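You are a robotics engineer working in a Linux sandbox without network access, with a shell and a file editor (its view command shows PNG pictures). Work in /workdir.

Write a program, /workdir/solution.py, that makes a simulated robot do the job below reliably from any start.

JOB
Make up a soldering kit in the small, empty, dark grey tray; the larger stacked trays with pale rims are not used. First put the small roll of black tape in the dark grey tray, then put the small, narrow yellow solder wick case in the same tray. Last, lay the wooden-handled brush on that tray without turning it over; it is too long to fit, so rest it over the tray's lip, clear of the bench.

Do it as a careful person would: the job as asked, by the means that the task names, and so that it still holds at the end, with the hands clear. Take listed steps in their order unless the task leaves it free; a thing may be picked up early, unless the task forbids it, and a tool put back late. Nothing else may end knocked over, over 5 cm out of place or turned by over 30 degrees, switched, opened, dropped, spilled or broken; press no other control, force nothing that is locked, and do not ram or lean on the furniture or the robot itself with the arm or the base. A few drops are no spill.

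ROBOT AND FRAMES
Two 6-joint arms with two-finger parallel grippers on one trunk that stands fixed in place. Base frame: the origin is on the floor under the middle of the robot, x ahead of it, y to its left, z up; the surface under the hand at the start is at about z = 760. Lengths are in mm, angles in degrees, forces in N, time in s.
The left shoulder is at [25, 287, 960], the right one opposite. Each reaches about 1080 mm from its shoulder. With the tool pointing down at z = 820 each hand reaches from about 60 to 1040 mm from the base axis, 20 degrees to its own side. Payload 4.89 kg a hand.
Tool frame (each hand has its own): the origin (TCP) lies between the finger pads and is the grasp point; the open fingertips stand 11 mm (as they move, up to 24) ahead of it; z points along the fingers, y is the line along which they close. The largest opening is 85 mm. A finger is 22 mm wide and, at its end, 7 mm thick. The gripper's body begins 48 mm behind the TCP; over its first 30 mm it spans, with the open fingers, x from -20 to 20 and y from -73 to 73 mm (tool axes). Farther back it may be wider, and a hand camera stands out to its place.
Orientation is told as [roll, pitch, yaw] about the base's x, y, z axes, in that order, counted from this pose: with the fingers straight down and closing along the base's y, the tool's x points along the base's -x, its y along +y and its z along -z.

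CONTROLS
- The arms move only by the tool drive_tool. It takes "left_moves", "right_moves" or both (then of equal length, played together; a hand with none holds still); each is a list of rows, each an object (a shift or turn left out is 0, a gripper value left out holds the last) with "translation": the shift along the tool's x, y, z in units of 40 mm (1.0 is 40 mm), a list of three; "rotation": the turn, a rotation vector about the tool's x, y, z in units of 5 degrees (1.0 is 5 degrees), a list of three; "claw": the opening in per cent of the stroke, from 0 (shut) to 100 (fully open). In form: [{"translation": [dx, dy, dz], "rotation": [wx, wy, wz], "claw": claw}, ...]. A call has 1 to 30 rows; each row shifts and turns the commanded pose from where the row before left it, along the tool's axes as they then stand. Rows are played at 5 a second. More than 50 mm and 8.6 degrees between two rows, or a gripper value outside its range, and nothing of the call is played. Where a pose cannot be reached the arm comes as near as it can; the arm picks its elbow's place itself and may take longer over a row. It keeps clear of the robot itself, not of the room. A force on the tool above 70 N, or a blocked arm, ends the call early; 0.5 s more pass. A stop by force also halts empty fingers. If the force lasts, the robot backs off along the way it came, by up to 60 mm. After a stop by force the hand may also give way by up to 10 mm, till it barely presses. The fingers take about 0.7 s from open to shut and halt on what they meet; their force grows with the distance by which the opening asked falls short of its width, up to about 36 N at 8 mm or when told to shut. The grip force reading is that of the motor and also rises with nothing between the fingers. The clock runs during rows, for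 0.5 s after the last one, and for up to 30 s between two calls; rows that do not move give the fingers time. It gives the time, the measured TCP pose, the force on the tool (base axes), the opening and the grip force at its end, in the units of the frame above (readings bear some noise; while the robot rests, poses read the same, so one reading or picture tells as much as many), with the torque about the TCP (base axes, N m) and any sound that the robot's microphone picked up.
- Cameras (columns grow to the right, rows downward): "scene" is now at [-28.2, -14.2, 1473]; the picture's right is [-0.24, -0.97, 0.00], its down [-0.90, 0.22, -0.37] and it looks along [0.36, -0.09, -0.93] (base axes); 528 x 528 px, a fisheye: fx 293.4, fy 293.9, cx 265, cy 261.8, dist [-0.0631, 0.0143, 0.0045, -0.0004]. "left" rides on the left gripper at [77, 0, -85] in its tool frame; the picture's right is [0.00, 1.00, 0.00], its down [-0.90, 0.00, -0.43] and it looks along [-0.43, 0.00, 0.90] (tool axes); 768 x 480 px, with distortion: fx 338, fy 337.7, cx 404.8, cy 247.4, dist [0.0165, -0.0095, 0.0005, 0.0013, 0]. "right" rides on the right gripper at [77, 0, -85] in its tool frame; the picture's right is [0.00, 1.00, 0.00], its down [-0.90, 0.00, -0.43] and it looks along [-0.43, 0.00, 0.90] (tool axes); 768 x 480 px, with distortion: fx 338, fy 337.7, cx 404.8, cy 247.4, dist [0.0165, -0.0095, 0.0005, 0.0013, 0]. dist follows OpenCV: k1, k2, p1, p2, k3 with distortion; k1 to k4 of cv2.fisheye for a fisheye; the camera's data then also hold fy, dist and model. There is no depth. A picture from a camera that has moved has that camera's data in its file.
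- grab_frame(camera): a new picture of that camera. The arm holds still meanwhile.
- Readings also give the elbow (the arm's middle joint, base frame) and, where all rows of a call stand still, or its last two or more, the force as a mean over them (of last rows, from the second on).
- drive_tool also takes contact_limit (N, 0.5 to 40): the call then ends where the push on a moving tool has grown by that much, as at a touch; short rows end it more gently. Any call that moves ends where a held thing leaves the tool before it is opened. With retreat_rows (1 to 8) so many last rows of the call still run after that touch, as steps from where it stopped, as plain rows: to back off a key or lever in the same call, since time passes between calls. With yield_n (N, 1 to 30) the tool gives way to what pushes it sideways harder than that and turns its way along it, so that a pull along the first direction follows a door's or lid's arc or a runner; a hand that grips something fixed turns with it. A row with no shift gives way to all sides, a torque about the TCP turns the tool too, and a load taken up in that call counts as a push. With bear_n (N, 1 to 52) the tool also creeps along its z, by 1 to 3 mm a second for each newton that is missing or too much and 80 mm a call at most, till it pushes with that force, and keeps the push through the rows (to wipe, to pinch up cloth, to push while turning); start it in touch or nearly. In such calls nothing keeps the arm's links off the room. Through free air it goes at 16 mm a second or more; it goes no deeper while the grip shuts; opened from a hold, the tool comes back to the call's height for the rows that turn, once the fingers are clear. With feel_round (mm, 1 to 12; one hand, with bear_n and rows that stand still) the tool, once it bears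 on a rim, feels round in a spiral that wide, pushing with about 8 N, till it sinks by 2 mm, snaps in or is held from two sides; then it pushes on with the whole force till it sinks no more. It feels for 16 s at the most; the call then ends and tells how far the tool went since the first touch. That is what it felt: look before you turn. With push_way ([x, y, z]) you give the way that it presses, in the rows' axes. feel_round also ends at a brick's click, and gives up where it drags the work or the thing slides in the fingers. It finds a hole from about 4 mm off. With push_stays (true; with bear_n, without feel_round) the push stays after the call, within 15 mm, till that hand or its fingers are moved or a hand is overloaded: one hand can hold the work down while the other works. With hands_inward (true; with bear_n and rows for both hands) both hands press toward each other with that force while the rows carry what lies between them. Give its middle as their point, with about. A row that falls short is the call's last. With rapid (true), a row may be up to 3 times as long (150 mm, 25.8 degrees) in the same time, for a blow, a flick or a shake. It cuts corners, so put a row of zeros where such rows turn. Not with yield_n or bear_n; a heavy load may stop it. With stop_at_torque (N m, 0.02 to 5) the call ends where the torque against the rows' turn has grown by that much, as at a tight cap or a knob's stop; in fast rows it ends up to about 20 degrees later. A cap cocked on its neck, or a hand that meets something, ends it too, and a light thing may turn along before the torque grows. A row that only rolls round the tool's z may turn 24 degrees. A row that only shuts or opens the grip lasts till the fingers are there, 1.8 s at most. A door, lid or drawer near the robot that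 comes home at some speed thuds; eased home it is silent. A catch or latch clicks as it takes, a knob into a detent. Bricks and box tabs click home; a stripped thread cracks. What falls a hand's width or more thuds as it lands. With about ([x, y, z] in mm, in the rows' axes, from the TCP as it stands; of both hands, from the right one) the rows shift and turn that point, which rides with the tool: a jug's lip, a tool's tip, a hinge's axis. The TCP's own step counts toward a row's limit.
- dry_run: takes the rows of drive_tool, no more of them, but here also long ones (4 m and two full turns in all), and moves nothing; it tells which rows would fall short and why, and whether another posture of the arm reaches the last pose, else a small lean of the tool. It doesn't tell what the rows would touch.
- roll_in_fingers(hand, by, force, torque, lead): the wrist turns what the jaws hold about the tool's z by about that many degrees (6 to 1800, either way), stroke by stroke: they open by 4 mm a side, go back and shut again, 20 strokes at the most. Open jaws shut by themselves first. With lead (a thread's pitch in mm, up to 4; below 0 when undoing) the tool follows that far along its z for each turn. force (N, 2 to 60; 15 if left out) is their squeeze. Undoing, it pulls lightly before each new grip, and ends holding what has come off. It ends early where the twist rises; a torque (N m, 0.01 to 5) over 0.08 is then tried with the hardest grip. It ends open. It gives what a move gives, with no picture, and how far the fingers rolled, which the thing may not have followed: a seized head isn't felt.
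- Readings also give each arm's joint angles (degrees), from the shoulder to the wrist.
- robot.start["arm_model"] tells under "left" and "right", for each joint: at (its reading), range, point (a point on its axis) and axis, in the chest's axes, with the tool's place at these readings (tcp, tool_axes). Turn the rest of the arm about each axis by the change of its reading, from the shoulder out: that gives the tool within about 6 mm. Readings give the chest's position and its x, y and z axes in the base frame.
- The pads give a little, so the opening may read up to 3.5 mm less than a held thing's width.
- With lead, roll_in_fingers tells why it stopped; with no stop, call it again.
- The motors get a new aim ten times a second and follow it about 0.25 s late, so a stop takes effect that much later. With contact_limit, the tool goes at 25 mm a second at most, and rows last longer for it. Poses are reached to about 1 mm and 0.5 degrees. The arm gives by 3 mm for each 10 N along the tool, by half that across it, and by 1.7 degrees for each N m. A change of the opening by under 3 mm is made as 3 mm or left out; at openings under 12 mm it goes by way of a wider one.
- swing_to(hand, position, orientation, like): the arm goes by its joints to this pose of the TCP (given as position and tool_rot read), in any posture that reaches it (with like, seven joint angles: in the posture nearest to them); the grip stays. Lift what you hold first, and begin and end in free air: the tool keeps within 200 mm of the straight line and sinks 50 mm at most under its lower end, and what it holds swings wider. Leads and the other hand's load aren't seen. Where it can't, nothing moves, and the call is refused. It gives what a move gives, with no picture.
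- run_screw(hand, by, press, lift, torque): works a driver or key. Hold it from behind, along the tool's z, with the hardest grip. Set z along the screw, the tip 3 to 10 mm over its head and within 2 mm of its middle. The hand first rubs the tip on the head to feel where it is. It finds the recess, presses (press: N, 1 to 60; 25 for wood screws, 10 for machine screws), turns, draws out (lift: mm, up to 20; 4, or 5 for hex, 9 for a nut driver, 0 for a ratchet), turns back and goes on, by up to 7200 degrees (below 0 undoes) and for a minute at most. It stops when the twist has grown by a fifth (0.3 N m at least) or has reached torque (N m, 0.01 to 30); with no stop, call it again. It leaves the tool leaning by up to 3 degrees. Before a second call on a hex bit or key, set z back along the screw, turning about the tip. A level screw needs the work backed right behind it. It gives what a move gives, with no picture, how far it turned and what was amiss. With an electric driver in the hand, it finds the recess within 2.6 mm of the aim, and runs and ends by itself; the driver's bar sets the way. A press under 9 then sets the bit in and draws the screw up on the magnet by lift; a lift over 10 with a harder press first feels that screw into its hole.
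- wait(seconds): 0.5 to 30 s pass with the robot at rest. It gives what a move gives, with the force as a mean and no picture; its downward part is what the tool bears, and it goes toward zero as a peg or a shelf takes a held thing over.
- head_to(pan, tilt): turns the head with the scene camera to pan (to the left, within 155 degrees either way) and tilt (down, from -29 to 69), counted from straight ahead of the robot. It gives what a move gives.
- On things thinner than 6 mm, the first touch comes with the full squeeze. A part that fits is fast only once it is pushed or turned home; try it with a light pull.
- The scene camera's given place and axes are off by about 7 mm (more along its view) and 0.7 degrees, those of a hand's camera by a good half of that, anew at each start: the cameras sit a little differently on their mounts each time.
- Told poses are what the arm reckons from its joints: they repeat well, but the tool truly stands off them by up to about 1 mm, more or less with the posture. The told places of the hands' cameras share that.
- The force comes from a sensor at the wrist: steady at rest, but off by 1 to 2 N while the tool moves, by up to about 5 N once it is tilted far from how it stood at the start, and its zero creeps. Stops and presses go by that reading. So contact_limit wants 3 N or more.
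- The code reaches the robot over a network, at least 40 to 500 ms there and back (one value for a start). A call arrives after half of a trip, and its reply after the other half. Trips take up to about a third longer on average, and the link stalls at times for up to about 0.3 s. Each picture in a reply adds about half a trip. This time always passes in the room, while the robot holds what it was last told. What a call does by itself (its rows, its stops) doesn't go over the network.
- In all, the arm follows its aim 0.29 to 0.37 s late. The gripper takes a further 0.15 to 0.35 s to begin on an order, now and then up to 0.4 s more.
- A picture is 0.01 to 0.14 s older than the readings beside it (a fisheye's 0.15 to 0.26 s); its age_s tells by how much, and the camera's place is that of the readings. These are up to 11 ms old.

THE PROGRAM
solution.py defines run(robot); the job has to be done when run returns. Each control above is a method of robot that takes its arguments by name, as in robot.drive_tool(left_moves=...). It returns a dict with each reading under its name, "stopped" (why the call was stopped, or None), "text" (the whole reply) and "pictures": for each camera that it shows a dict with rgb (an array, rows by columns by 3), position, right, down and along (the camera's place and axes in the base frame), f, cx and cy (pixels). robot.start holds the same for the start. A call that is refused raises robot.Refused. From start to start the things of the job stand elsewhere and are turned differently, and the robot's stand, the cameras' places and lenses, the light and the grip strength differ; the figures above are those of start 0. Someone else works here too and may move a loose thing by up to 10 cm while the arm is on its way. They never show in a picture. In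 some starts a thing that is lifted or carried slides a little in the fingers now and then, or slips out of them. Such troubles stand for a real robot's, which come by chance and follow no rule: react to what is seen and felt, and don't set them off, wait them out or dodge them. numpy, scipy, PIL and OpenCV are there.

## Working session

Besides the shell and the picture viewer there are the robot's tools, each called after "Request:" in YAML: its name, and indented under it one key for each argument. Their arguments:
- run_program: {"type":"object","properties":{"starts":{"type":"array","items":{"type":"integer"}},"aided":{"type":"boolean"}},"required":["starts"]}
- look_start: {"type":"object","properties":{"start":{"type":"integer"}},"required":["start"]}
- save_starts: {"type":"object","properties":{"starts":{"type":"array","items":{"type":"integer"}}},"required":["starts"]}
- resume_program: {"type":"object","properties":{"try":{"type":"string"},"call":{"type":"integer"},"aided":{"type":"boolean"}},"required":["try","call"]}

Start 0 reads:
time: 0.0
left_position: [607.5, 136.3, 998.5]
left_tool_rot: [-0.1, -0.1, 0.3]
left_wrist_force: [0.0, 0.0, 0.0]
left_ft_torque: [0.0, 0.0, 0.0]
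left_finger_gap: 85.3
left_grasp_force: 0.1
left_joint angles: [14.8, 17.7, 0.0, 90.8, 108.7, 89.9, 15.1]
left_elbow: [183.1, 380.1, 1364.9]
right_position: [513.4, -383.4, 1031.3]
right_tool_rot: [-0.2, 0.0, 0.1]
right_wrist_force: [0.0, 0.0, 0.0]
right_ft_torque: [0.0, 0.0, 0.0]
right_finger_gap: 85.3
right_grasp_force: 0.1
right_joint angles: [-12.4, -5.6, 0.0, 111.9, 106.3, 90.2, -12.6]
right_elbow: [21.1, -404.0, 1383.0]
chest position: [0.1, -0.0, 960.1]
chest axes: [[1.0, 0.0004, 0.0], [-0.0004, 1.0, 0.0], [0.0, 0.0, 1.0]]
head pan, tilt: [-13.8, 68.3]
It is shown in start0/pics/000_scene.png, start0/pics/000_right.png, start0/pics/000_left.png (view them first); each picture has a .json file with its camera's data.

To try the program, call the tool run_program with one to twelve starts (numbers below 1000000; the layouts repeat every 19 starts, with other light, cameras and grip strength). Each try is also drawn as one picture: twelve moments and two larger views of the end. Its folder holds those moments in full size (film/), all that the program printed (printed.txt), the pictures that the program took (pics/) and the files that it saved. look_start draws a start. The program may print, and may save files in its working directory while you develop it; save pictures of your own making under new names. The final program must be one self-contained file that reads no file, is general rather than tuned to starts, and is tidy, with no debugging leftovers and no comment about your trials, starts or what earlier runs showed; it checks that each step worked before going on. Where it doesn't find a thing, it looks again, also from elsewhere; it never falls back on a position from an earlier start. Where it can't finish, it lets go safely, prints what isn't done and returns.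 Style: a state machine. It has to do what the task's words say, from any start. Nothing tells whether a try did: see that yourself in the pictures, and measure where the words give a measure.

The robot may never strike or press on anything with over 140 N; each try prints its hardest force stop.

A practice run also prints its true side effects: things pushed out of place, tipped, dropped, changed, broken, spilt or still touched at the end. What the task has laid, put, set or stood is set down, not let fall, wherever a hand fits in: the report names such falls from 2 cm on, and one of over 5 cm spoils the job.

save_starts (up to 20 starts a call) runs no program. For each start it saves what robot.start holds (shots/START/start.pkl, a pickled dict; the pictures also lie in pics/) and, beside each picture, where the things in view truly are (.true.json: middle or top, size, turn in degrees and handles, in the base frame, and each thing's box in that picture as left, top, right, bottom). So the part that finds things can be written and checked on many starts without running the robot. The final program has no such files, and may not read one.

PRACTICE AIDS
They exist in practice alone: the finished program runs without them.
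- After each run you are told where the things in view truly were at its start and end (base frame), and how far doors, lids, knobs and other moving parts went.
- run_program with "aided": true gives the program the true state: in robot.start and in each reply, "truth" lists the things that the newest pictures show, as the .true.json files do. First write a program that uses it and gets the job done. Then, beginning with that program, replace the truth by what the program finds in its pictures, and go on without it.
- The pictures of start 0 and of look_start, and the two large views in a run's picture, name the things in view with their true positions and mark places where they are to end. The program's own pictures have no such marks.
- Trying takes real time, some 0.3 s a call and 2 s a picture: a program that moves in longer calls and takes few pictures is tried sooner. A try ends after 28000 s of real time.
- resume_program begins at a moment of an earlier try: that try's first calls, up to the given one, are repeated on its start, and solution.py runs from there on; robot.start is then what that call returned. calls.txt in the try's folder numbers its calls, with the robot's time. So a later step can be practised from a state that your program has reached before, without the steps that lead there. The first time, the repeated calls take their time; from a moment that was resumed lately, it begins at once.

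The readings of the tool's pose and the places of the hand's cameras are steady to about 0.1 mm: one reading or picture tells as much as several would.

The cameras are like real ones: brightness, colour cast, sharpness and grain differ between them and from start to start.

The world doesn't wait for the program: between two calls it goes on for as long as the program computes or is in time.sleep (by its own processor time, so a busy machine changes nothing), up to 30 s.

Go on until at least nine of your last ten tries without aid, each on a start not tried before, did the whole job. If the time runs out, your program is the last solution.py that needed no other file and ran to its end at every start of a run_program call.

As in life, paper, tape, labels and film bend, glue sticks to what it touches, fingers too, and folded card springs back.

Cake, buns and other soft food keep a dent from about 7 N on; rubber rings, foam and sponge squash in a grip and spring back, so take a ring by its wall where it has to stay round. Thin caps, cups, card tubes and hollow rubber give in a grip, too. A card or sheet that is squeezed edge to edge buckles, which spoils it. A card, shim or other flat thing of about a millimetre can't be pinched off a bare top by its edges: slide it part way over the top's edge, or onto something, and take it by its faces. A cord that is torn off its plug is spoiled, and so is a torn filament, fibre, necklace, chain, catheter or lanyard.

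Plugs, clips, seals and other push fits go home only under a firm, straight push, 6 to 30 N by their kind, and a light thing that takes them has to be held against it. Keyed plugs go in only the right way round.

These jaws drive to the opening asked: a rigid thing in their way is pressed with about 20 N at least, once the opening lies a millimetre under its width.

```bash
cd /workdir; ls -laR . | head -50; cat start0/pics/*.json; nproc; python3 -c "import cv2, scipy, numpy; print(cv2.__version__, scipy.__version__, numpy.__version__)"; python3 --version
```

```text
.:
total 16
drwxr-xr-x  4 agent agent 4096 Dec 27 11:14 .
drwxr-xr-x 22 root  root  4096 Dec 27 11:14 ..
drwxr-xr-x  2 agent agent 4096 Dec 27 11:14 pics
drwxr-xr-x  3 agent agent 4096 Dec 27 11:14 start0

./pics:
total 8
drwxr-xr-x 2 agent agent 4096 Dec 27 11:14 .
drwxr-xr-x 4 agent agent 4096 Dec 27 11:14 ..

./start0:
total 12
drwxr-xr-x 3 agent agent 4096 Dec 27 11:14 .
drwxr-xr-x 4 agent agent 4096 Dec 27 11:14 ..
drwxr-xr-x 2 agent agent 4096 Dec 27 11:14 pics

./start0/pics:
total 1244
drwxr-xr-x 2 agent agent   4096 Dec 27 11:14 .
drwxr-xr-x 3 agent agent   4096 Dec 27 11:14 ..
-rw-r--r-- 1 agent agent    273 Jan  1  1970 000_left.json
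-rw-r--r-- 1 agent agent 427665 Jan  1  1970 000_left.png
-rw-r--r-- 1 agent agent    273 Jan  1  1970 000_right.json
-rw-r--r-- 1 agent agent 401964 Jan  1  1970 000_right.png
-rw-r--r-- 1 agent agent    274 Jan  1  1970 000_scene.json
-rw-r--r-- 1 agent agent 413932 Jan  1  1970 000_scene.png
{"position": [530.7, 136.6, 1083.7], "right": [-0.0053, 1.0, -0.0035], "down": [0.9016, 0.0063, 0.4326], "along": [0.4326, -0.0009, -0.9016], "f": 338.0, "cx": 404.8, "cy": 247.4, "fy": 337.7, "dist": [0.0165, -0.0095, 0.0005, 0.0013, 0], "model": "radial", "age_s": 0.022}{"position": [436.3, -382.7, 1117.2], "right": [-0.0028, 1.0, -0.0047], "down": [0.9029, 0.0045, 0.4299], "along": [0.4299, -0.003, -0.9029], "f": 338.0, "cx": 404.8, "cy": 247.4, "fy": 337.7, "dist": [0.0165, -0.0095, 0.0005, 0.0013, 0], "model": "radial", "age_s": 0.028}{"position": [-28.2, -14.2, 1473.0], "right": [-0.2379, -0.9713, 0.0], "down": [-0.9026, 0.2211, -0.3693], "along": [0.3587, -0.0879, -0.9293], "f": 293.4, "cx": 265.0, "cy": 261.8, "fy": 293.9, "dist": [-0.0631, 0.0143, 0.0045, -0.0004], "model": "fisheye", "age_s": 0.182}2
4.12.0 1.16.1 2.3.5
Python 3.13.15
```

View /workdir/start0/pics/000_scene.png

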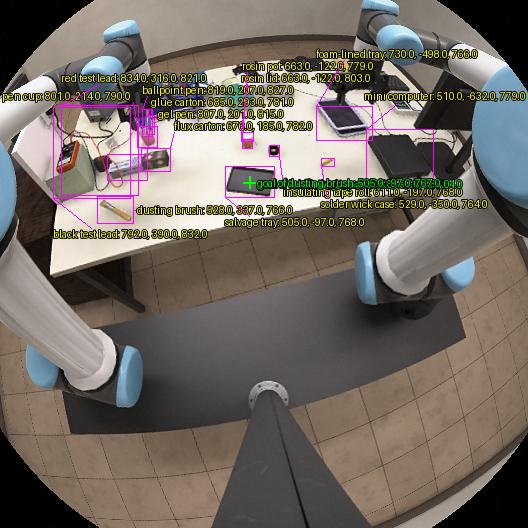

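View /workdir/start0/pics/000_right.png

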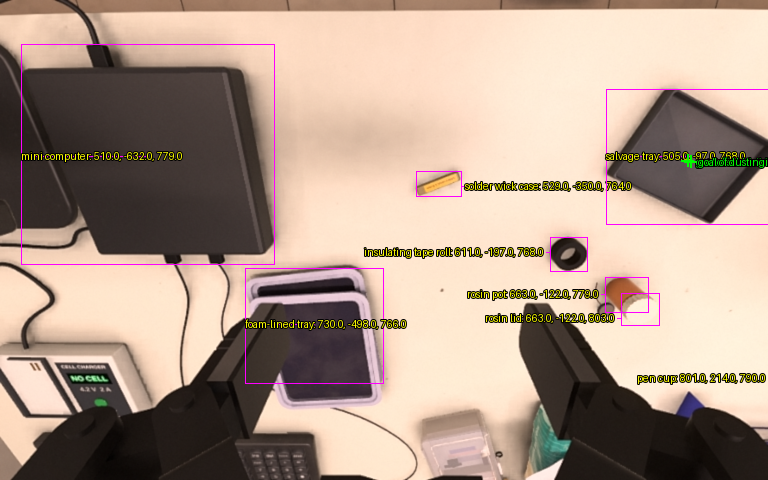

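View /workdir/start0/pics/000_left.png

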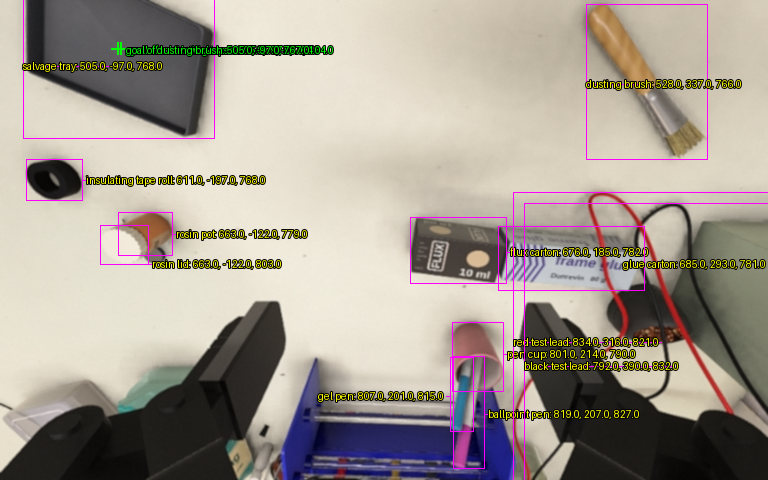

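Request:
save_starts:
  starts: [0,1,2,3,4,5,6,7,8,9,10,11,12,13,14,15,16,17,18]

```text
shots/0: start.pkl, pics/000_scene.true.json, pics/000_right.true.json, pics/000_left.true.json
shots/1: start.pkl, pics/000_scene.true.json, pics/000_right.true.json, pics/000_left.true.json
shots/2: start.pkl, pics/000_scene.true.json, pics/000_right.true.json, pics/000_left.true.json
shots/3: start.pkl, pics/000_scene.true.json, pics/000_right.true.json, pics/000_left.true.json
shots/4: start.pkl, pics/000_scene.true.json, pics/000_right.true.json, pics/000_left.true.json
shots/5: start.pkl, pics/000_scene.true.json, pics/000_right.true.json, pics/000_left.true.json
shots/6: start.pkl, pics/000_scene.true.json, pics/000_right.true.json, pics/000_left.true.json
shots/7: start.pkl, pics/000_scene.true.json, pics/000_right.true.json, pics/000_left.true.json
shots/8: start.pkl, pics/000_scene.true.json, pics/000_right.true.json, pics/000_left.true.json
shots/9: start.pkl, pics/000_scene.true.json, pics/000_right.true.json, pics/000_left.true.json
shots/10: start.pkl, pics/000_scene.true.json, pics/000_right.true.json, pics/000_left.true.json
shots/11: start.pkl, pics/000_scene.true.json, pics/000_right.true.json, pics/000_left.true.json
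shots/12: start.pkl, pics/000_scene.true.json, pics/000_right.true.json, pics/000_left.true.json
shots/13: start.pkl, pics/000_scene.true.json, pics/000_right.true.json, pics/000_left.true.json
shots/14: start.pkl, pics/000_scene.true.json, pics/000_right.true.json, pics/000_left.true.json
shots/15: start.pkl, pics/000_scene.true.json, pics/000_right.true.json, pics/000_left.true.json
shots/16: start.pkl, pics/000_scene.true.json, pics/000_right.true.json, pics/000_left.true.json
shots/17: start.pkl, pics/000_scene.true.json, pics/000_right.true.json, pics/000_left.true.json
shots/18: start.pkl, pics/000_scene.true.json, pics/000_right.true.json, pics/000_left.true.json
```

```bash
cd /workdir; ls shots/0/pics; cat shots/0/pics/000_right.true.json; echo; cat shots/0/pics/000_left.true.json; echo; python3 -c "
import pickle
d=pickle.load(open('shots/0/start.pkl','rb'))
for k,v in d.items():
    if k=='pictures':
        for c,p in v.items(): print(c,{a:(b if a!='rgb' else b.shape) for a,b in p.items()})
    else: print(k,repr(v))
"
```

```text
000_left.json
000_left.png
000_left.true.json
000_right.json
000_right.png
000_right.true.json
000_scene.json
000_scene.png
000_scene.true.json
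{"time_s": 0.0, "things": [{"name": "insulating tape roll", "centre": [611.0, -197.0, 768.0], "size": [36.0, 34.0, 16.0], "yaw": -156.0, "tilt": 0, "foot_top_z": [760.0, 776.0], "box": [550, 237, 587, 271]}, {"name": "salvage tray", "top": [505.0, -97.0, 764.0], "size": [124.0, 84.0], "yaw": -114.0}, {"name": "solder wick case", "centre": [529.0, -350.0, 764.0], "size": [48.0, 10.0, 8.0], "yaw": -68.0, "tilt": 0, "foot_top_z": [760.0, 768.0], "box": [416, 171, 461, 196]}, {"name": "dusting brush", "centre": [528.0, 337.0, 766.0], "size": [154.0, 23.0, 12.0], "yaw": 47.0, "tilt": 0, "foot_top_z": [760.0, 772.0]}, {"name": "salvage tray", "centre": [505.0, -97.0, 768.0], "size": [130.0, 90.0, 16.0], "yaw": -114.0, "tilt": 0, "foot_top_z": [760.0, 776.0], "box": [606, 89, 779, 224]}, {"name": "flux carton", "centre": [676.0, 185.0, 782.0], "size": [82.0, 40.0, 45.0], "yaw": 82.0, "tilt": 0, "foot_top_z": [760.0, 805.0]}, {"name": "gel pen", "centre": [807.0, 201.0, 815.0], "size": [10.0, 10.0, 112.0], "yaw": 84.0, "tilt": 26, "foot_top_z": [762.0, 868.0]}, {"name": "glue carton", "centre": [685.0, 293.0, 781.0], "size": [125.0, 40.0, 42.0], "yaw": 85.0, "tilt": 0, "foot_top_z": [760.0, 802.0]}, {"name": "ballpoint pen", "centre": [819.0, 207.0, 827.0], "size": [11.0, 11.0, 140.0], "yaw": 89.0, "tilt": 28, "foot_top_z": [761.0, 892.0]}, {"name": "pen cup", "centre": [801.0, 214.0, 790.0], "size": [51.0, 50.0, 60.0], "yaw": 90.0, "tilt": 0, "foot_top_z": [760.0, 820.0], "box": [817, 372, 820, 383]}, {"name": "rosin lid", "centre": [663.0, -122.0, 803.0], "size": [35.0, 34.0, 9.0], "yaw": 90.0, "tilt": 0, "foot_top_z": [798.0, 807.0], "box": [621, 293, 659, 325]}, {"name": "red test lead", "centre": [834.0, 316.0, 821.0], "corners": [[627.0, 313.0, 771.0], [1034.0, 182.0, 815.0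], [1047.0, 229.0, 790.0], [755.0, 459.0, 933.0]], "top_z": 945.0}, {"name": "rosin pot", "centre": [663.0, -122.0, 779.0], "size": [34.0, 34.0, 38.0], "yaw": 90.0, "tilt": 0, "foot_top_z": [760.0, 798.0], "box": [605, 277, 648, 312]}, {"name": "mini computer", "centre": [510.0, -632.0, 779.0], "size": [194.0, 216.0, 38.0], "yaw": 90.0, "tilt": 0, "foot_top_z": [760.0, 798.0], "box": [21, 44, 274, 264]}, {"name": "black test lead", "centre": [792.0, 390.0, 832.0], "corners": [[637.0, 389.0, 765.0], [991.0, 259.0, 860.0], [975.0, 298.0, 822.0], [756.0, 491.0, 933.0]], "top_z": 951.0}, {"name": "foam-lined tray", "centre": [730.0, -498.0, 766.0], "size": [144.0, 188.0, 12.0], "yaw": 97.0, "tilt": 0, "foot_top_z": [760.0, 772.0], "box": [245, 268, 383, 383]}]}
{"time_s": 0.0, "things": [{"name": "insulating tape roll", "centre": [611.0, -197.0, 768.0], "size": [36.0, 34.0, 16.0], "yaw": -156.0, "tilt": 0, "foot_top_z": [760.0, 776.0], "box": [26, 159, 82, 200]}, {"name": "salvage tray", "top": [505.0, -97.0, 764.0], "size": [124.0, 84.0], "yaw": -114.0}, {"name": "solder wick case", "centre": [529.0, -350.0, 764.0], "size": [48.0, 10.0, 8.0], "yaw": -68.0, "tilt": 0, "foot_top_z": [760.0, 768.0]}, {"name": "dusting brush", "centre": [528.0, 337.0, 766.0], "size": [154.0, 23.0, 12.0], "yaw": 47.0, "tilt": 0, "foot_top_z": [760.0, 772.0], "box": [586, 4, 707, 159]}, {"name": "salvage tray", "centre": [505.0, -97.0, 768.0], "size": [130.0, 90.0, 16.0], "yaw": -114.0, "tilt": 0, "foot_top_z": [760.0, 776.0], "box": [23, -11, 214, 138]}, {"name": "flux carton", "centre": [676.0, 185.0, 782.0], "size": [82.0, 40.0, 45.0], "yaw": 82.0, "tilt": 0, "foot_top_z": [760.0, 805.0], "box": [410, 217, 506, 283]}, {"name": "gel pen", "centre": [807.0, 201.0, 815.0], "size": [10.0, 10.0, 112.0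], "yaw": 84.0, "tilt": 26, "foot_top_z": [762.0, 868.0], "box": [450, 357, 473, 431]}, {"name": "glue carton", "centre": [685.0, 293.0, 781.0], "size": [125.0, 40.0, 42.0], "yaw": 85.0, "tilt": 0, "foot_top_z": [760.0, 802.0], "box": [498, 226, 644, 290]}, {"name": "ballpoint pen", "centre": [819.0, 207.0, 827.0], "size": [11.0, 11.0, 140.0], "yaw": 89.0, "tilt": 28, "foot_top_z": [761.0, 892.0], "box": [453, 356, 484, 468]}, {"name": "pen cup", "centre": [801.0, 214.0, 790.0], "size": [51.0, 50.0, 60.0], "yaw": 90.0, "tilt": 0, "foot_top_z": [760.0, 820.0], "box": [452, 322, 503, 391]}, {"name": "rosin lid", "centre": [663.0, -122.0, 803.0], "size": [35.0, 34.0, 9.0], "yaw": 90.0, "tilt": 0, "foot_top_z": [798.0, 807.0], "box": [100, 225, 148, 264]}, {"name": "red test lead", "centre": [834.0, 316.0, 821.0], "corners": [[627.0, 313.0, 771.0], [1034.0, 182.0, 815.0], [1047.0, 229.0, 790.0], [755.0, 459.0, 933.0]], "top_z": 945.0, "box": [513, 192, 820, 491]}, {"name": "rosin pot", "centre": [663.0, -122.0, 779.0], "size": [34.0, 34.0, 38.0], "yaw": 90.0, "tilt": 0, "foot_top_z": [760.0, 798.0], "box": [118, 212, 172, 255]}, {"name": "mini computer", "centre": [510.0, -632.0, 779.0], "size": [194.0, 216.0, 38.0], "yaw": 90.0, "tilt": 0, "foot_top_z": [760.0, 798.0]}, {"name": "black test lead", "centre": [792.0, 390.0, 832.0], "corners": [[637.0, 389.0, 765.0], [991.0, 259.0, 860.0], [975.0, 298.0, 822.0], [756.0, 491.0, 933.0]], "top_z": 951.0, "box": [524, 203, 820, 507]}, {"name": "foam-lined tray", "centre": [730.0, -498.0, 766.0], "size": [144.0, 188.0, 12.0], "yaw": 97.0, "tilt": 0, "foot_top_z": [760.0, 772.0]}]}
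stopped None
text 'time: 0.0\nleft_position: [607.5, 136.3, 998.5]\nleft_tool_rot: [-0.1, -0.1, 0.3]\nleft_wrist_force: [0.0, 0.0, 0.0]\nleft_ft_torque: [0.0, 0.0, 0.0]\nleft_finger_gap: 85.3\nleft_grasp_force: 0.1\nleft_joint angles: [14.8, 17.7, 0.0, 90.8, 108.7, 89.9, 15.1]\nleft_elbow: [183.1, 380.1, 1364.9]\nright_position: [513.4, -383.4, 1031.3]\nright_tool_rot: [-0.2, 0.0, 0.1]\nright_wrist_force: [0.0, 0.0, 0.0]\nright_ft_torque: [0.0, 0.0, 0.0]\nright_finger_gap: 85.3\nright_grasp_force: 0.1\nright_joint angles: [-12.4, -5.6, 0.0, 111.9, 106.3, 90.2, -12.6]\nright_elbow: [21.1, -404.0, 1383.0]\nchest position: [0.1, -0.0, 960.1]\nchest axes: [[1.0, 0.0004, 0.0], [-0.0004, 1.0, 0.0], [0.0, 0.0, 1.0]]\nhead pan, tilt: [-13.8, 68.3]'
time 0.0
left_position [607.5, 136.3, 998.5]
left_tool_rot [-0.1, -0.1, 0.3]
left_wrist_force [0.0, 0.0, 0.0]
left_ft_torque [0.0, 0.0, 0.0]
left_finger_gap 85.3
left_grasp_force 0.1
left_joint angles [14.8, 17.7, 0.0, 90.8, 108.7, 89.9, 15.1]
left_elbow [183.1, 380.1, 1364.9]
right_position [513.4, -383.4, 1031.3]
right_tool_rot [-0.2, 0.0, 0.1]
right_wrist_force [0.0, 0.0, 0.0]
right_ft_torque [0.0, 0.0, 0.0]
right_finger_gap 85.3
right_grasp_force 0.1
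right_joint angles [-12.4, -5.6, 0.0, 111.9, 106.3, 90.2, -12.6]
right_elbow [21.1, -404.0, 1383.0]
chest position [0.1, -0.0, 960.1]
chest axes [[1.0, 0.0004, 0.0], [-0.0004, 1.0, 0.0], [0.0, 0.0, 1.0]]
head pan, tilt [-13.8, 68.3]
scene {'position': array([ -28.2,  -14.2, 1473. ]), 'right': array([-0.2379, -0.9713,  0.    ]), 'down': array([-0.9026,  0.2211, -0.3693]), 'along': array([ 0.3587, -0.0879, -0.9293]), 'f': 293.4, 'cx': 265.0, 'cy': 261.8, 'fy': 293.9, 'dist': array([-0.0631,  0.0143,  0.0045, -0.0004]), 'model': 'fisheye', 'age_s': 0.182, 'rgb': (528, 528, 3)}
right {'position': array([ 436.3, -382.7, 1117.2]), 'right': array([-0.0028,  1.    , -0.0047]), 'down': array([0.9029, 0.0045, 0.4299]), 'along': array([ 0.4299, -0.003 , -0.9029]), 'f': 338.0, 'cx': 404.8, 'cy': 247.4, 'fy': 337.7, 'dist': array([ 0.0165, -0.0095,  0.0005,  0.0013,  0.    ]), 'model': 'radial', 'age_s': 0.028, 'rgb': (480, 768, 3)}
left {'position': array([ 530.7,  136.6, 1083.7]), 'right': array([-0.0053,  1.    , -0.0035]), 'down': array([0.9016, 0.0063, 0.4326]), 'along': array([ 4.326e-01, -9.000e-04, -9.016e-01]), 'f': 338.0, 'cx': 404.8, 'cy': 247.4, 'fy': 337.7, 'dist': array([ 0.0165, -0.0095,  0.0005,  0.0013,  0.    ]), 'model': 'radial', 'age_s': 0.022, 'rgb': (480, 768, 3)}
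arm_model {'left': {'at': [14.82, 17.75, 0.0, 90.75, 108.65, 89.89, 15.09], 'range': [[-170.0, 170.0], [-95.0, 112.0], [0.0, 0.0], [2.0, 164.0], [-66.0, 273.0], [-170.0, 170.0], [-175.0, 175.0]], 'point': [[60.0, 420.0, 0.0], [24.7, 286.6, 0.0], [24.7, 286.6, 0.0], [183.4, 380.1, 404.8], [542.8, 285.0, 280.4], [510.3, 162.2, 280.4], [607.2, 136.4, 180.7]], 'axis': [[0.0, 0.0, -1.0], [0.2559, 0.9667, 0.0], [0.0, 0.0, 0.0], [0.2559, 0.9667, 0.0], [-0.2559, -0.9667, 0.0], [0.9667, -0.2559, 0.0027], [-0.0021, 0.0025, 1.0]], 'slides': [False, False, False, False, False, False, False], 'tcp': [607.5, 136.0, 38.6], 'tool_axes': [[-1.0, -0.0046, -0.0021], [-0.0046, 1.0, -0.0025], [0.0021, -0.0025, -1.0]]}, 'right': {'at': [-12.44, -5.64, 0.0, 111.88, 106.25, 90.21, -12.56], 'range': [[-170.0, 170.0], [-95.0, 112.0], [0.0, 0.0], [2.0, 164.0], [-66.0, 273.0], [-170.0, 170.0], [-175.0, 175.0]], 'point': [[60.0, -420.0, 0.0], [89.7, -285.2, 0.0], [89.7, -285.2, 0.0], [20.7, -404.2, 422.9], [388.2, -485.3, 313.3], [415.6, -361.2, 313.3], [513.2, -383.1, 213.4]], 'axis': [[0.0, 0.0, 1.0], [0.2155, 0.9765, 0.0], [0.0, 0.0, 0.0], [0.2155, 0.9765, 0.0], [-0.2155, -0.9765, 0.0], [-0.9765, 0.2155, -0.0003], [-0.0005, -0.0036, -1.0]], 'slides': [False, False, False, False, False, False, False], 'tcp': [513.1, -383.7, 71.3], 'tool_axes': [[-1.0, -0.002, 0.0005], [-0.002, 1.0, -0.0036], [-0.0005, -0.0036, -1.0]]}}
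```

```bash
cd /workdir; mkdir -p dev; cat > dev/tab.py <<'E'
import json,pickle,sys
for s in range(19):
    d=pickle.load(open(f'shots/{s}/start.pkl','rb'))
    t=json.load(open(f'shots/{s}/pics/000_scene.true.json'))['things']
    print('start',s,'L',d['left_position'],d['left_tool_rot'],'R',d['right_position'],d['right_tool_rot'],d['head pan, tilt'])
    for x in t:
        if x['name'] in('insulating tape roll','salvage tray','solder wick case','dusting brush') and 'centre' in x:
            print('   ',x['name'],x['centre'],x['size'],x['yaw'],x['tilt'],x['foot_top_z'])
    print('    others:',[(x['name'],x['centre'][:2]) for x in t if x['name'] not in('insulating tape roll','salvage tray','solder wick case','dusting brush') and 'centre' in x])
E
python3 dev/tab.py
python3 - <<'E'
from PIL import Image
import pickle
for k,rng in enumerate([range(0,6),range(6,12),range(12,19)]):
    W=Image.new('RGB',(528+768*2,480*len(rng)))
    for i,s in enumerate(rng):
        d=pickle.load(open(f'/workdir/shots/{s}/start.pkl','rb'))
        W.paste(Image.fromarray(d['pictures']['scene']['rgb']).crop((0,0,528,480)),(0,480*i))
        W.paste(Image.fromarray(d['pictures']['right']['rgb']),(528,480*i))
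        W.paste(Image.fromarray(d['pictures']['left']['rgb']),(528+768,480*i))
    W.resize((W.width*3//4,W.height*3//4),Image.LANCZOS).save(f'/workdir/dev/m{k}.png')
E
```

```text
start 0 L [607.5, 136.3, 998.5] [-0.1, -0.1, 0.3] R [513.4, -383.4, 1031.3] [-0.2, 0.0, 0.1] [-13.8, 68.3]
    insulating tape roll [611.0, -197.0, 768.0] [36.0, 34.0, 16.0] -156.0 0 [760.0, 776.0]
    solder wick case [529.0, -350.0, 764.0] [48.0, 10.0, 8.0] -68.0 0 [760.0, 768.0]
    dusting brush [528.0, 337.0, 766.0] [154.0, 23.0, 12.0] 47.0 0 [760.0, 772.0]
    salvage tray [505.0, -97.0, 768.0] [130.0, 90.0, 16.0] -114.0 0 [760.0, 776.0]
    others: [('flux carton', [676.0, 185.0]), ('gel pen', [807.0, 201.0]), ('glue carton', [685.0, 293.0]), ('ballpoint pen', [819.0, 207.0]), ('pen cup', [801.0, 214.0]), ('rosin lid', [663.0, -122.0]), ('red test lead', [834.0, 316.0]), ('rosin pot', [663.0, -122.0]), ('mini computer', [510.0, -632.0]), ('black test lead', [792.0, 390.0]), ('foam-lined tray', [730.0, -498.0])]
start 1 L [703.4, 263.1, 996.5] [0.0, 0.0, 0.1] R [678.2, -428.2, 972.3] [0.0, 0.0, 0.0] [-22.9, 68.8]
    insulating tape roll [417.0, -286.0, 768.0] [36.0, 34.0, 16.0] -167.0 0 [760.0, 776.0]
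    solder wick case [374.0, -162.0, 764.0] [48.0, 10.0, 8.0] 111.0 0 [760.0, 768.0]
    dusting brush [461.0, 189.0, 766.0] [154.0, 23.0, 12.0] -152.0 0 [760.0, 772.0]
    salvage tray [395.0, -18.0, 768.0] [130.0, 90.0, 16.0] -6.0 0 [760.0, 776.0]
    others: [('ballpoint pen', [769.0, 257.0]), ('gel pen', [757.0, 251.0]), ('foam-lined tray', [703.0, -446.0]), ('foam-lined tray', [680.0, -448.0]), ('pen cup', [751.0, 264.0]), ('red test lead', [784.0, 366.0]), ('flux carton', [626.0, 235.0]), ('glue carton', [635.0, 343.0]), ('black test lead', [742.0, 439.0]), ('six-lobe screwdriver', [918.0, 220.0]), ('pry hook', [916.0, 306.0])]
start 2 L [550.9, 101.9, 1044.8] [0.0, 0.0, 0.0] R [655.3, -368.9, 1030.6] [-0.1, 0.0, 0.1] [-7.3, 52.6]
    insulating tape roll [397.0, -403.0, 768.0] [36.0, 34.0, 16.0] 64.0 0 [760.0, 776.0]
    solder wick case [514.0, -250.0, 764.0] [48.0, 10.0, 8.0] 19.0 0 [760.0, 768.0]
    dusting brush [465.0, 204.0, 766.0] [154.0, 23.0, 12.0] 49.0 0 [760.0, 772.0]
    salvage tray [430.0, -30.0, 768.0] [130.0, 90.0, 16.0] -174.0 0 [760.0, 776.0]
    others: [('foam-lined tray', [703.0, -446.0]), ('foam-lined tray', [680.0, -448.0]), ('flux carton', [626.0, 235.0]), ('rosin lid', [613.0, -72.0]), ('rosin pot', [613.0, -72.0]), ('mouse cord', [841.0, -452.0]), ('gel pen', [757.0, 251.0]), ('ballpoint pen', [769.0, 257.0]), ('coin buzzer', [628.0, -87.0]), ('pen cup', [751.0, 264.0]), ('gasket box', [885.0, -253.0])]
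start 3 L [645.3, 45.5, 960.0] [0.0, 0.0, 0.0] R [480.1, -348.5, 1051.7] [0.0, 0.0, 0.0] [2.9, 50.3]
    insulating tape roll [461.0, -475.0, 768.0] [36.0, 34.0, 16.0] -64.0 0 [760.0, 776.0]
    solder wick case [460.0, -315.0, 764.0] [48.0, 10.0, 8.0] -114.0 0 [760.0, 768.0]
    dusting brush [458.0, 85.0, 766.0] [154.0, 23.0, 12.0] 143.0 0 [760.0, 772.0]
    salvage tray [528.0, -91.0, 768.0] [130.0, 90.0, 16.0] 65.0 0 [760.0, 776.0]
    others: [('flux carton', [676.0, 185.0]), ('rosin lid', [663.0, -122.0]), ('rosin pot', [663.0, -122.0]), ('gel pen', [807.0, 201.0]), ('coin buzzer', [678.0, -137.0]), ('ballpoint pen', [819.0, 207.0]), ('pen cup', [801.0, 214.0]), ('glue carton', [685.0, 293.0]), ('steel pick', [934.0, -7.0]), ('pocket screwdriver', [962.0, 59.0]), ('spudger', [957.0, 18.0])]
start 4 L [563.4, 218.7, 1053.8] [0.0, 0.0, 0.1] R [618.0, -359.8, 1001.2] [0.0, -0.1, 0.0] [-8.1, 45.8]
    insulating tape roll [413.0, -426.0, 768.0] [36.0, 34.0, 16.0] 150.0 0 [760.0, 776.0]
    solder wick case [430.0, -333.0, 764.0] [48.0, 10.0, 8.0] -166.0 0 [760.0, 768.0]
    dusting brush [523.0, 411.0, 766.0] [154.0, 23.0, 12.0] 92.0 0 [760.0, 772.0]
    salvage tray [550.0, 6.0, 768.0] [130.0, 90.0, 16.0] 135.0 0 [760.0, 776.0]
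    others: [('rosin lid', [663.0, -172.0]), ('multimeter dial', [715.0, 425.0]), ('multimeter', [711.0, 426.0]), ('rosin pot', [663.0, -172.0]), ('glue carton', [685.0, 243.0]), ('coin buzzer', [678.0, -187.0]), ('flux carton', [676.0, 135.0]), ('foam-lined tray', [753.0, -546.0]), ('foam-lined tray', [730.0, -548.0]), ('black test lead', [792.0, 339.0]), ('parts cabinet', [713.0, 456.0])]
start 5 L [540.4, 147.6, 1041.6] [0.0, 0.1, 0.0] R [618.5, -311.8, 973.1] [-0.1, 0.1, 0.0] [4.2, 68.8]
    insulating tape roll [596.0, -296.0, 768.0] [36.0, 34.0, 16.0] 68.0 0 [760.0, 776.0]
    solder wick case [663.0, -218.0, 764.0] [48.0, 10.0, 8.0] 49.0 0 [760.0, 768.0]
    dusting brush [532.0, 208.0, 766.0] [154.0, 23.0, 12.0] -59.0 0 [760.0, 772.0]
    salvage tray [582.0, 10.0, 768.0] [130.0, 90.0, 16.0] -44.0 0 [760.0, 776.0]
    others: [('rosin lid', [713.0, -122.0]), ('rosin pot', [713.0, -122.0]), ('coin buzzer', [728.0, -137.0]), ('flux carton', [726.0, 185.0]), ('foam-lined tray', [780.0, -498.0]), ('foam-lined tray', [803.0, -496.0]), ('glue carton', [735.0, 293.0]), ('mini computer', [560.0, -632.0]), ('gel pen', [857.0, 201.0]), ('ballpoint pen', [869.0, 207.0]), ('pen cup', [851.0, 214.0])]
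start 6 L [553.5, 87.5, 1013.1] [0.0, -0.1, -0.1] R [529.6, -409.7, 1026.2] [0.0, 0.0, 0.1] [16.6, 68.8]
    insulating tape roll [525.0, -298.0, 768.0] [36.0, 34.0, 16.0] -112.0 0 [760.0, 776.0]
    solder wick case [556.0, -194.0, 764.0] [48.0, 10.0, 8.0] -87.0 0 [760.0, 768.0]
    dusting brush [513.0, 44.0, 766.0] [154.0, 23.0, 12.0] 55.0 0 [760.0, 772.0]
    salvage tray [450.0, -123.0, 768.0] [130.0, 90.0, 16.0] -154.0 0 [760.0, 776.0]
    others: [('flux carton', [626.0, 185.0]), ('rosin lid', [613.0, -122.0]), ('gel pen', [757.0, 201.0]), ('ballpoint pen', [769.0, 207.0]), ('foam-lined tray', [680.0, -498.0]), ('foam-lined tray', [703.0, -496.0]), ('glue carton', [635.0, 293.0]), ('rosin pot', [613.0, -122.0]), ('pen cup', [751.0, 214.0]), ('mini computer', [460.0, -632.0]), ('coin buzzer', [628.0, -137.0])]
start 7 L [598.4, 44.6, 1010.0] [0.0, 0.0, 0.1] R [554.6, -550.8, 1037.9] [0.0, 0.0, 0.0] [-19.3, 62.9]
    insulating tape roll [495.0, -497.0, 768.0] [36.0, 34.0, 16.0] -32.0 0 [760.0, 776.0]
    solder wick case [612.0, -112.0, 764.0] [48.0, 10.0, 8.0] 87.0 0 [760.0, 768.0]
    dusting brush [576.0, 380.0, 766.0] [154.0, 23.0, 12.0] 115.0 0 [760.0, 772.0]
    salvage tray [546.0, -289.0, 768.0] [130.0, 90.0, 16.0] 140.0 0 [760.0, 776.0]
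    others: [('flux carton', [676.0, 135.0]), ('mini computer', [510.0, -682.0]), ('gel pen', [807.0, 151.0]), ('rosin lid', [663.0, -172.0]), ('ballpoint pen', [819.0, 157.0]), ('glue carton', [685.0, 243.0]), ('pen cup', [801.0, 164.0]), ('foam-lined tray', [730.0, -548.0]), ('rosin pot', [663.0, -172.0]), ('foam-lined tray', [753.0, -546.0]), ('monitor', [485.0, -890.0])]
start 8 L [671.7, 199.0, 1026.2] [-0.1, 0.0, 0.1] R [577.9, -328.5, 1055.6] [0.0, 0.0, 0.0] [-15.0, 53.2]
    insulating tape roll [556.0, -188.0, 768.0] [36.0, 34.0, 16.0] 121.0 0 [760.0, 776.0]
    solder wick case [633.0, -62.0, 764.0] [48.0, 10.0, 8.0] -17.0 0 [760.0, 768.0]
    dusting brush [518.0, 275.0, 766.0] [154.0, 23.0, 12.0] 49.0 0 [760.0, 772.0]
    salvage tray [416.0, -80.0, 768.0] [130.0, 90.0, 16.0] 101.0 0 [760.0, 776.0]
    others: [('flux carton', [676.0, 185.0]), ('ballpoint pen', [819.0, 207.0]), ('gel pen', [807.0, 201.0]), ('glue carton', [685.0, 293.0]), ('pen cup', [801.0, 214.0]), ('red test lead', [834.0, 316.0]), ('multimeter dial', [715.0, 476.0]), ('black test lead', [792.0, 390.0]), ('multimeter', [711.0, 476.0]), ('soldering tip cleaner', [759.0, 400.0]), ('six-lobe screwdriver', [968.0, 170.0])]
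start 9 L [547.8, 232.8, 991.3] [0.0, 0.0, 0.0] R [521.2, -204.5, 1035.8] [-0.1, 0.1, 0.1] [-2.6, 65.6]
    insulating tape roll [435.0, 8.0, 768.0] [36.0, 34.0, 16.0] -69.0 0 [760.0, 776.0]
    solder wick case [580.0, -293.0, 764.0] [48.0, 10.0, 8.0] -179.0 0 [760.0, 768.0]
    dusting brush [497.0, 297.0, 766.0] [154.0, 23.0, 12.0] 98.0 0 [760.0, 772.0]
    salvage tray [625.0, 63.0, 768.0] [130.0, 90.0, 16.0] 18.0 0 [760.0, 776.0]
    others: [('flux carton', [676.0, 235.0]), ('glue carton', [685.0, 343.0]), ('rosin lid', [663.0, -72.0]), ('gel pen', [807.0, 251.0]), ('ballpoint pen', [819.0, 257.0]), ('rosin pot', [663.0, -72.0]), ('pen cup', [801.0, 264.0]), ('coin buzzer', [678.0, -87.0]), ('multimeter dial', [715.0, 525.0]), ('multimeter', [711.0, 526.0]), ('black test lead', [792.0, 439.0])]
start 10 L [561.3, -5.8, 1024.6] [0.0, 0.0, 0.1] R [433.9, -621.8, 992.0] [-0.1, 0.1, 0.1] [-13.5, 47.2]
    insulating tape roll [510.0, -501.0, 768.0] [36.0, 34.0, 16.0] -177.0 0 [760.0, 776.0]
    solder wick case [577.0, -276.0, 764.0] [48.0, 10.0, 8.0] 146.0 0 [760.0, 768.0]
    dusting brush [616.0, 17.0, 766.0] [154.0, 23.0, 12.0] -19.0 0 [760.0, 772.0]
    salvage tray [439.0, -286.0, 768.0] [130.0, 90.0, 16.0] -120.0 0 [760.0, 776.0]
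    others: [('video cord', [400.0, -767.0]), ('mini computer', [510.0, -682.0]), ('monitor', [485.0, -890.0]), ('rosin lid', [663.0, -172.0]), ('flux carton', [676.0, 135.0]), ('rosin pot', [663.0, -172.0]), ('coin buzzer', [678.0, -187.0]), ('gel pen', [807.0, 151.0]), ('ballpoint pen', [819.0, 157.0]), ('glue carton', [685.0, 243.0]), ('pen cup', [801.0, 164.0])]
start 11 L [644.4, 79.4, 996.0] [0.1, 0.0, 0.0] R [655.0, -456.6, 982.3] [0.0, 0.0, 0.0] [-36.9, 68.8]
    insulating tape roll [605.0, -237.0, 768.0] [36.0, 34.0, 16.0] 112.0 0 [760.0, 776.0]
    solder wick case [618.0, -143.0, 764.0] [48.0, 10.0, 8.0] 98.0 0 [760.0, 768.0]
    dusting brush [397.0, 112.0, 766.0] [154.0, 23.0, 12.0] -96.0 0 [760.0, 772.0]
    salvage tray [485.0, -172.0, 768.0] [130.0, 90.0, 16.0] 39.0 0 [760.0, 776.0]
    others: [('flux carton', [676.0, 135.0]), ('foam-lined tray', [753.0, -546.0]), ('foam-lined tray', [730.0, -548.0]), ('gel pen', [807.0, 151.0]), ('ballpoint pen', [819.0, 157.0]), ('glue carton', [685.0, 243.0]), ('pen cup', [801.0, 164.0]), ('rosin lid', [663.0, -172.0]), ('red test lead', [834.0, 266.0]), ('mini computer', [510.0, -682.0]), ('rosin pot', [663.0, -172.0])]
start 12 L [549.6, 112.3, 1048.7] [0.0, -0.1, 0.0] R [567.2, -381.9, 979.3] [0.0, 0.0, 0.0] [-2.1, 54.9]
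    insulating tape roll [507.0, -356.0, 768.0] [36.0, 34.0, 16.0] -140.0 0 [760.0, 776.0]
    solder wick case [495.0, -268.0, 764.0] [48.0, 10.0, 8.0] 88.0 0 [760.0, 768.0]
    dusting brush [507.0, 164.0, 766.0] [154.0, 23.0, 12.0] 38.0 0 [760.0, 772.0]
    salvage tray [585.0, -127.0, 768.0] [130.0, 90.0, 16.0] 168.0 0 [760.0, 776.0]
    others: [('mini computer', [560.0, -632.0]), ('foam-lined tray', [780.0, -498.0]), ('flux carton', [726.0, 185.0]), ('foam-lined tray', [803.0, -496.0]), ('rosin lid', [713.0, -122.0]), ('rosin pot', [713.0, -122.0]), ('coin buzzer', [728.0, -137.0]), ('glue carton', [735.0, 293.0]), ('video cord', [450.0, -717.0]), ('gel pen', [857.0, 201.0]), ('ballpoint pen', [869.0, 207.0])]
start 13 L [614.3, 87.5, 970.0] [0.0, 0.0, 0.0] R [598.1, -443.5, 1060.9] [-0.1, -0.1, 0.0] [5.5, 32.5]
    insulating tape roll [445.0, -289.0, 768.0] [36.0, 34.0, 16.0] 54.0 0 [760.0, 776.0]
    solder wick case [467.0, -420.0, 764.0] [48.0, 10.0, 8.0] -5.0 0 [760.0, 768.0]
    dusting brush [409.0, 251.0, 766.0] [154.0, 23.0, 12.0] -68.0 0 [760.0, 772.0]
    salvage tray [474.0, -8.0, 768.0] [130.0, 90.0, 16.0] -39.0 0 [760.0, 776.0]
    others: [('flux carton', [676.0, 185.0]), ('monitor power button', [518.0, -650.0]), ('gel pen', [807.0, 201.0]), ('rosin lid', [663.0, -122.0]), ('ballpoint pen', [819.0, 207.0]), ('glue carton', [685.0, 293.0]), ('pen cup', [801.0, 214.0]), ('rosin pot', [663.0, -122.0]), ('coin buzzer', [678.0, -137.0]), ('foam-lined tray', [753.0, -496.0]), ('foam-lined tray', [730.0, -498.0])]
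start 14 L [518.5, 214.5, 1020.5] [0.0, -0.1, 0.1] R [617.3, -332.8, 973.6] [0.0, 0.0, 0.1] [3.5, 68.8]
    insulating tape roll [576.0, -33.0, 768.0] [36.0, 34.0, 16.0] -90.0 0 [760.0, 776.0]
    solder wick case [491.0, -347.0, 764.0] [48.0, 10.0, 8.0] -31.0 0 [760.0, 768.0]
    dusting brush [510.0, 238.0, 766.0] [154.0, 23.0, 12.0] -132.0 0 [760.0, 772.0]
    salvage tray [400.0, -18.0, 768.0] [130.0, 90.0, 16.0] -59.0 0 [760.0, 776.0]
    others: [('flux carton', [626.0, 185.0]), ('foam-lined tray', [703.0, -496.0]), ('rosin lid', [613.0, -122.0]), ('foam-lined tray', [680.0, -498.0]), ('glue carton', [635.0, 293.0]), ('coin buzzer', [628.0, -137.0]), ('rosin pot', [613.0, -122.0]), ('gel pen', [757.0, 201.0]), ('multimeter dial', [665.0, 476.0]), ('ballpoint pen', [769.0, 207.0]), ('multimeter', [661.0, 476.0])]
start 15 L [644.4, 225.7, 974.2] [0.0, 0.1, 0.1] R [617.1, -298.9, 989.6] [0.0, 0.0, 0.0] [-19.5, 65.7]
    insulating tape roll [446.0, -308.0, 768.0] [36.0, 34.0, 16.0] -69.0 0 [760.0, 776.0]
    solder wick case [517.0, -183.0, 764.0] [48.0, 10.0, 8.0] -55.0 0 [760.0, 768.0]
    dusting brush [554.0, 416.0, 766.0] [154.0, 23.0, 12.0] -174.0 0 [760.0, 772.0]
    salvage tray [525.0, -10.0, 768.0] [130.0, 90.0, 16.0] 160.0 0 [760.0, 776.0]
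    others: [('flux carton', [726.0, 235.0]), ('glue carton', [735.0, 343.0]), ('gel pen', [857.0, 251.0]), ('ballpoint pen', [869.0, 257.0]), ('pen cup', [851.0, 264.0]), ('rosin lid', [713.0, -72.0]), ('foam-lined tray', [780.0, -448.0]), ('red test lead', [884.0, 366.0]), ('foam-lined tray', [803.0, -446.0]), ('black test lead', [842.0, 440.0]), ('rosin pot', [713.0, -72.0])]
start 16 L [629.9, 375.4, 1016.1] [0.0, 0.0, 0.0] R [658.4, -305.4, 1050.6] [0.0, 0.0, 0.0] [-4.4, 68.8]
    insulating tape roll [586.0, -379.0, 768.0] [36.0, 34.0, 16.0] 160.0 0 [760.0, 776.0]
    solder wick case [410.0, -277.0, 764.0] [48.0, 10.0, 8.0] 139.0 0 [760.0, 768.0]
    dusting brush [393.0, 447.0, 766.0] [154.0, 23.0, 12.0] 98.0 0 [760.0, 772.0]
    salvage tray [445.0, 111.0, 768.0] [130.0, 90.0, 16.0] -155.0 0 [760.0, 776.0]
    others: [('multimeter dial', [715.0, 526.0]), ('multimeter', [711.0, 526.0]), ('glue carton', [685.0, 343.0]), ('black test lead', [792.0, 440.0]), ('parts cabinet', [713.0, 556.0]), ('flux carton', [676.0, 235.0]), ('soldering tip cleaner', [759.0, 450.0]), ('red test lead', [834.0, 366.0]), ('ballpoint pen', [819.0, 257.0]), ('gel pen', [807.0, 251.0]), ('pen cup', [801.0, 264.0])]
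start 17 L [549.8, 109.6, 958.0] [0.0, 0.0, 0.0] R [632.6, -348.8, 1012.6] [0.0, 0.0, 0.0] [11.2, 37.1]
    insulating tape roll [520.0, -221.0, 768.0] [36.0, 34.0, 16.0] -85.0 0 [760.0, 776.0]
    solder wick case [366.0, -258.0, 764.0] [48.0, 10.0, 8.0] -110.0 0 [760.0, 768.0]
    dusting brush [438.0, 165.0, 766.0] [154.0, 23.0, 12.0] 28.0 0 [760.0, 772.0]
    salvage tray [518.0, -81.0, 768.0] [130.0, 90.0, 16.0] 173.0 0 [760.0, 776.0]
    others: [('flux carton', [626.0, 135.0]), ('glue carton', [635.0, 243.0]), ('gel pen', [757.0, 151.0]), ('ballpoint pen', [769.0, 157.0]), ('pen cup', [751.0, 164.0]), ('rosin lid', [613.0, -172.0]), ('rosin pot', [613.0, -172.0]), ('coin buzzer', [628.0, -187.0]), ('red test lead', [784.0, 266.0]), ('foam-lined tray', [703.0, -546.0]), ('foam-lined tray', [680.0, -548.0])]
start 18 L [628.9, 226.2, 1014.3] [0.0, 0.0, 0.0] R [690.0, -406.1, 1034.6] [0.0, 0.0, 0.0] [-21.7, 50.4]
    insulating tape roll [494.0, -181.0, 768.0] [36.0, 34.0, 16.0] -31.0 0 [760.0, 776.0]
    solder wick case [566.0, -358.0, 764.0] [48.0, 10.0, 8.0] -82.0 0 [760.0, 768.0]
    dusting brush [404.0, -61.0, 766.0] [154.0, 23.0, 12.0] -101.0 0 [760.0, 772.0]
    salvage tray [502.0, 93.0, 768.0] [130.0, 90.0, 16.0] -7.0 0 [760.0, 776.0]
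    others: [('flux carton', [676.0, 185.0]), ('glue carton', [685.0, 293.0]), ('ballpoint pen', [819.0, 207.0]), ('gel pen', [807.0, 201.0]), ('multimeter dial', [715.0, 475.0]), ('foam-lined tray', [753.0, -496.0]), ('multimeter', [711.0, 476.0]), ('pen cup', [801.0, 214.0]), ('foam-lined tray', [730.0, -498.0]), ('black test lead', [792.0, 389.0]), ('red test lead', [834.0, 316.0])]
```

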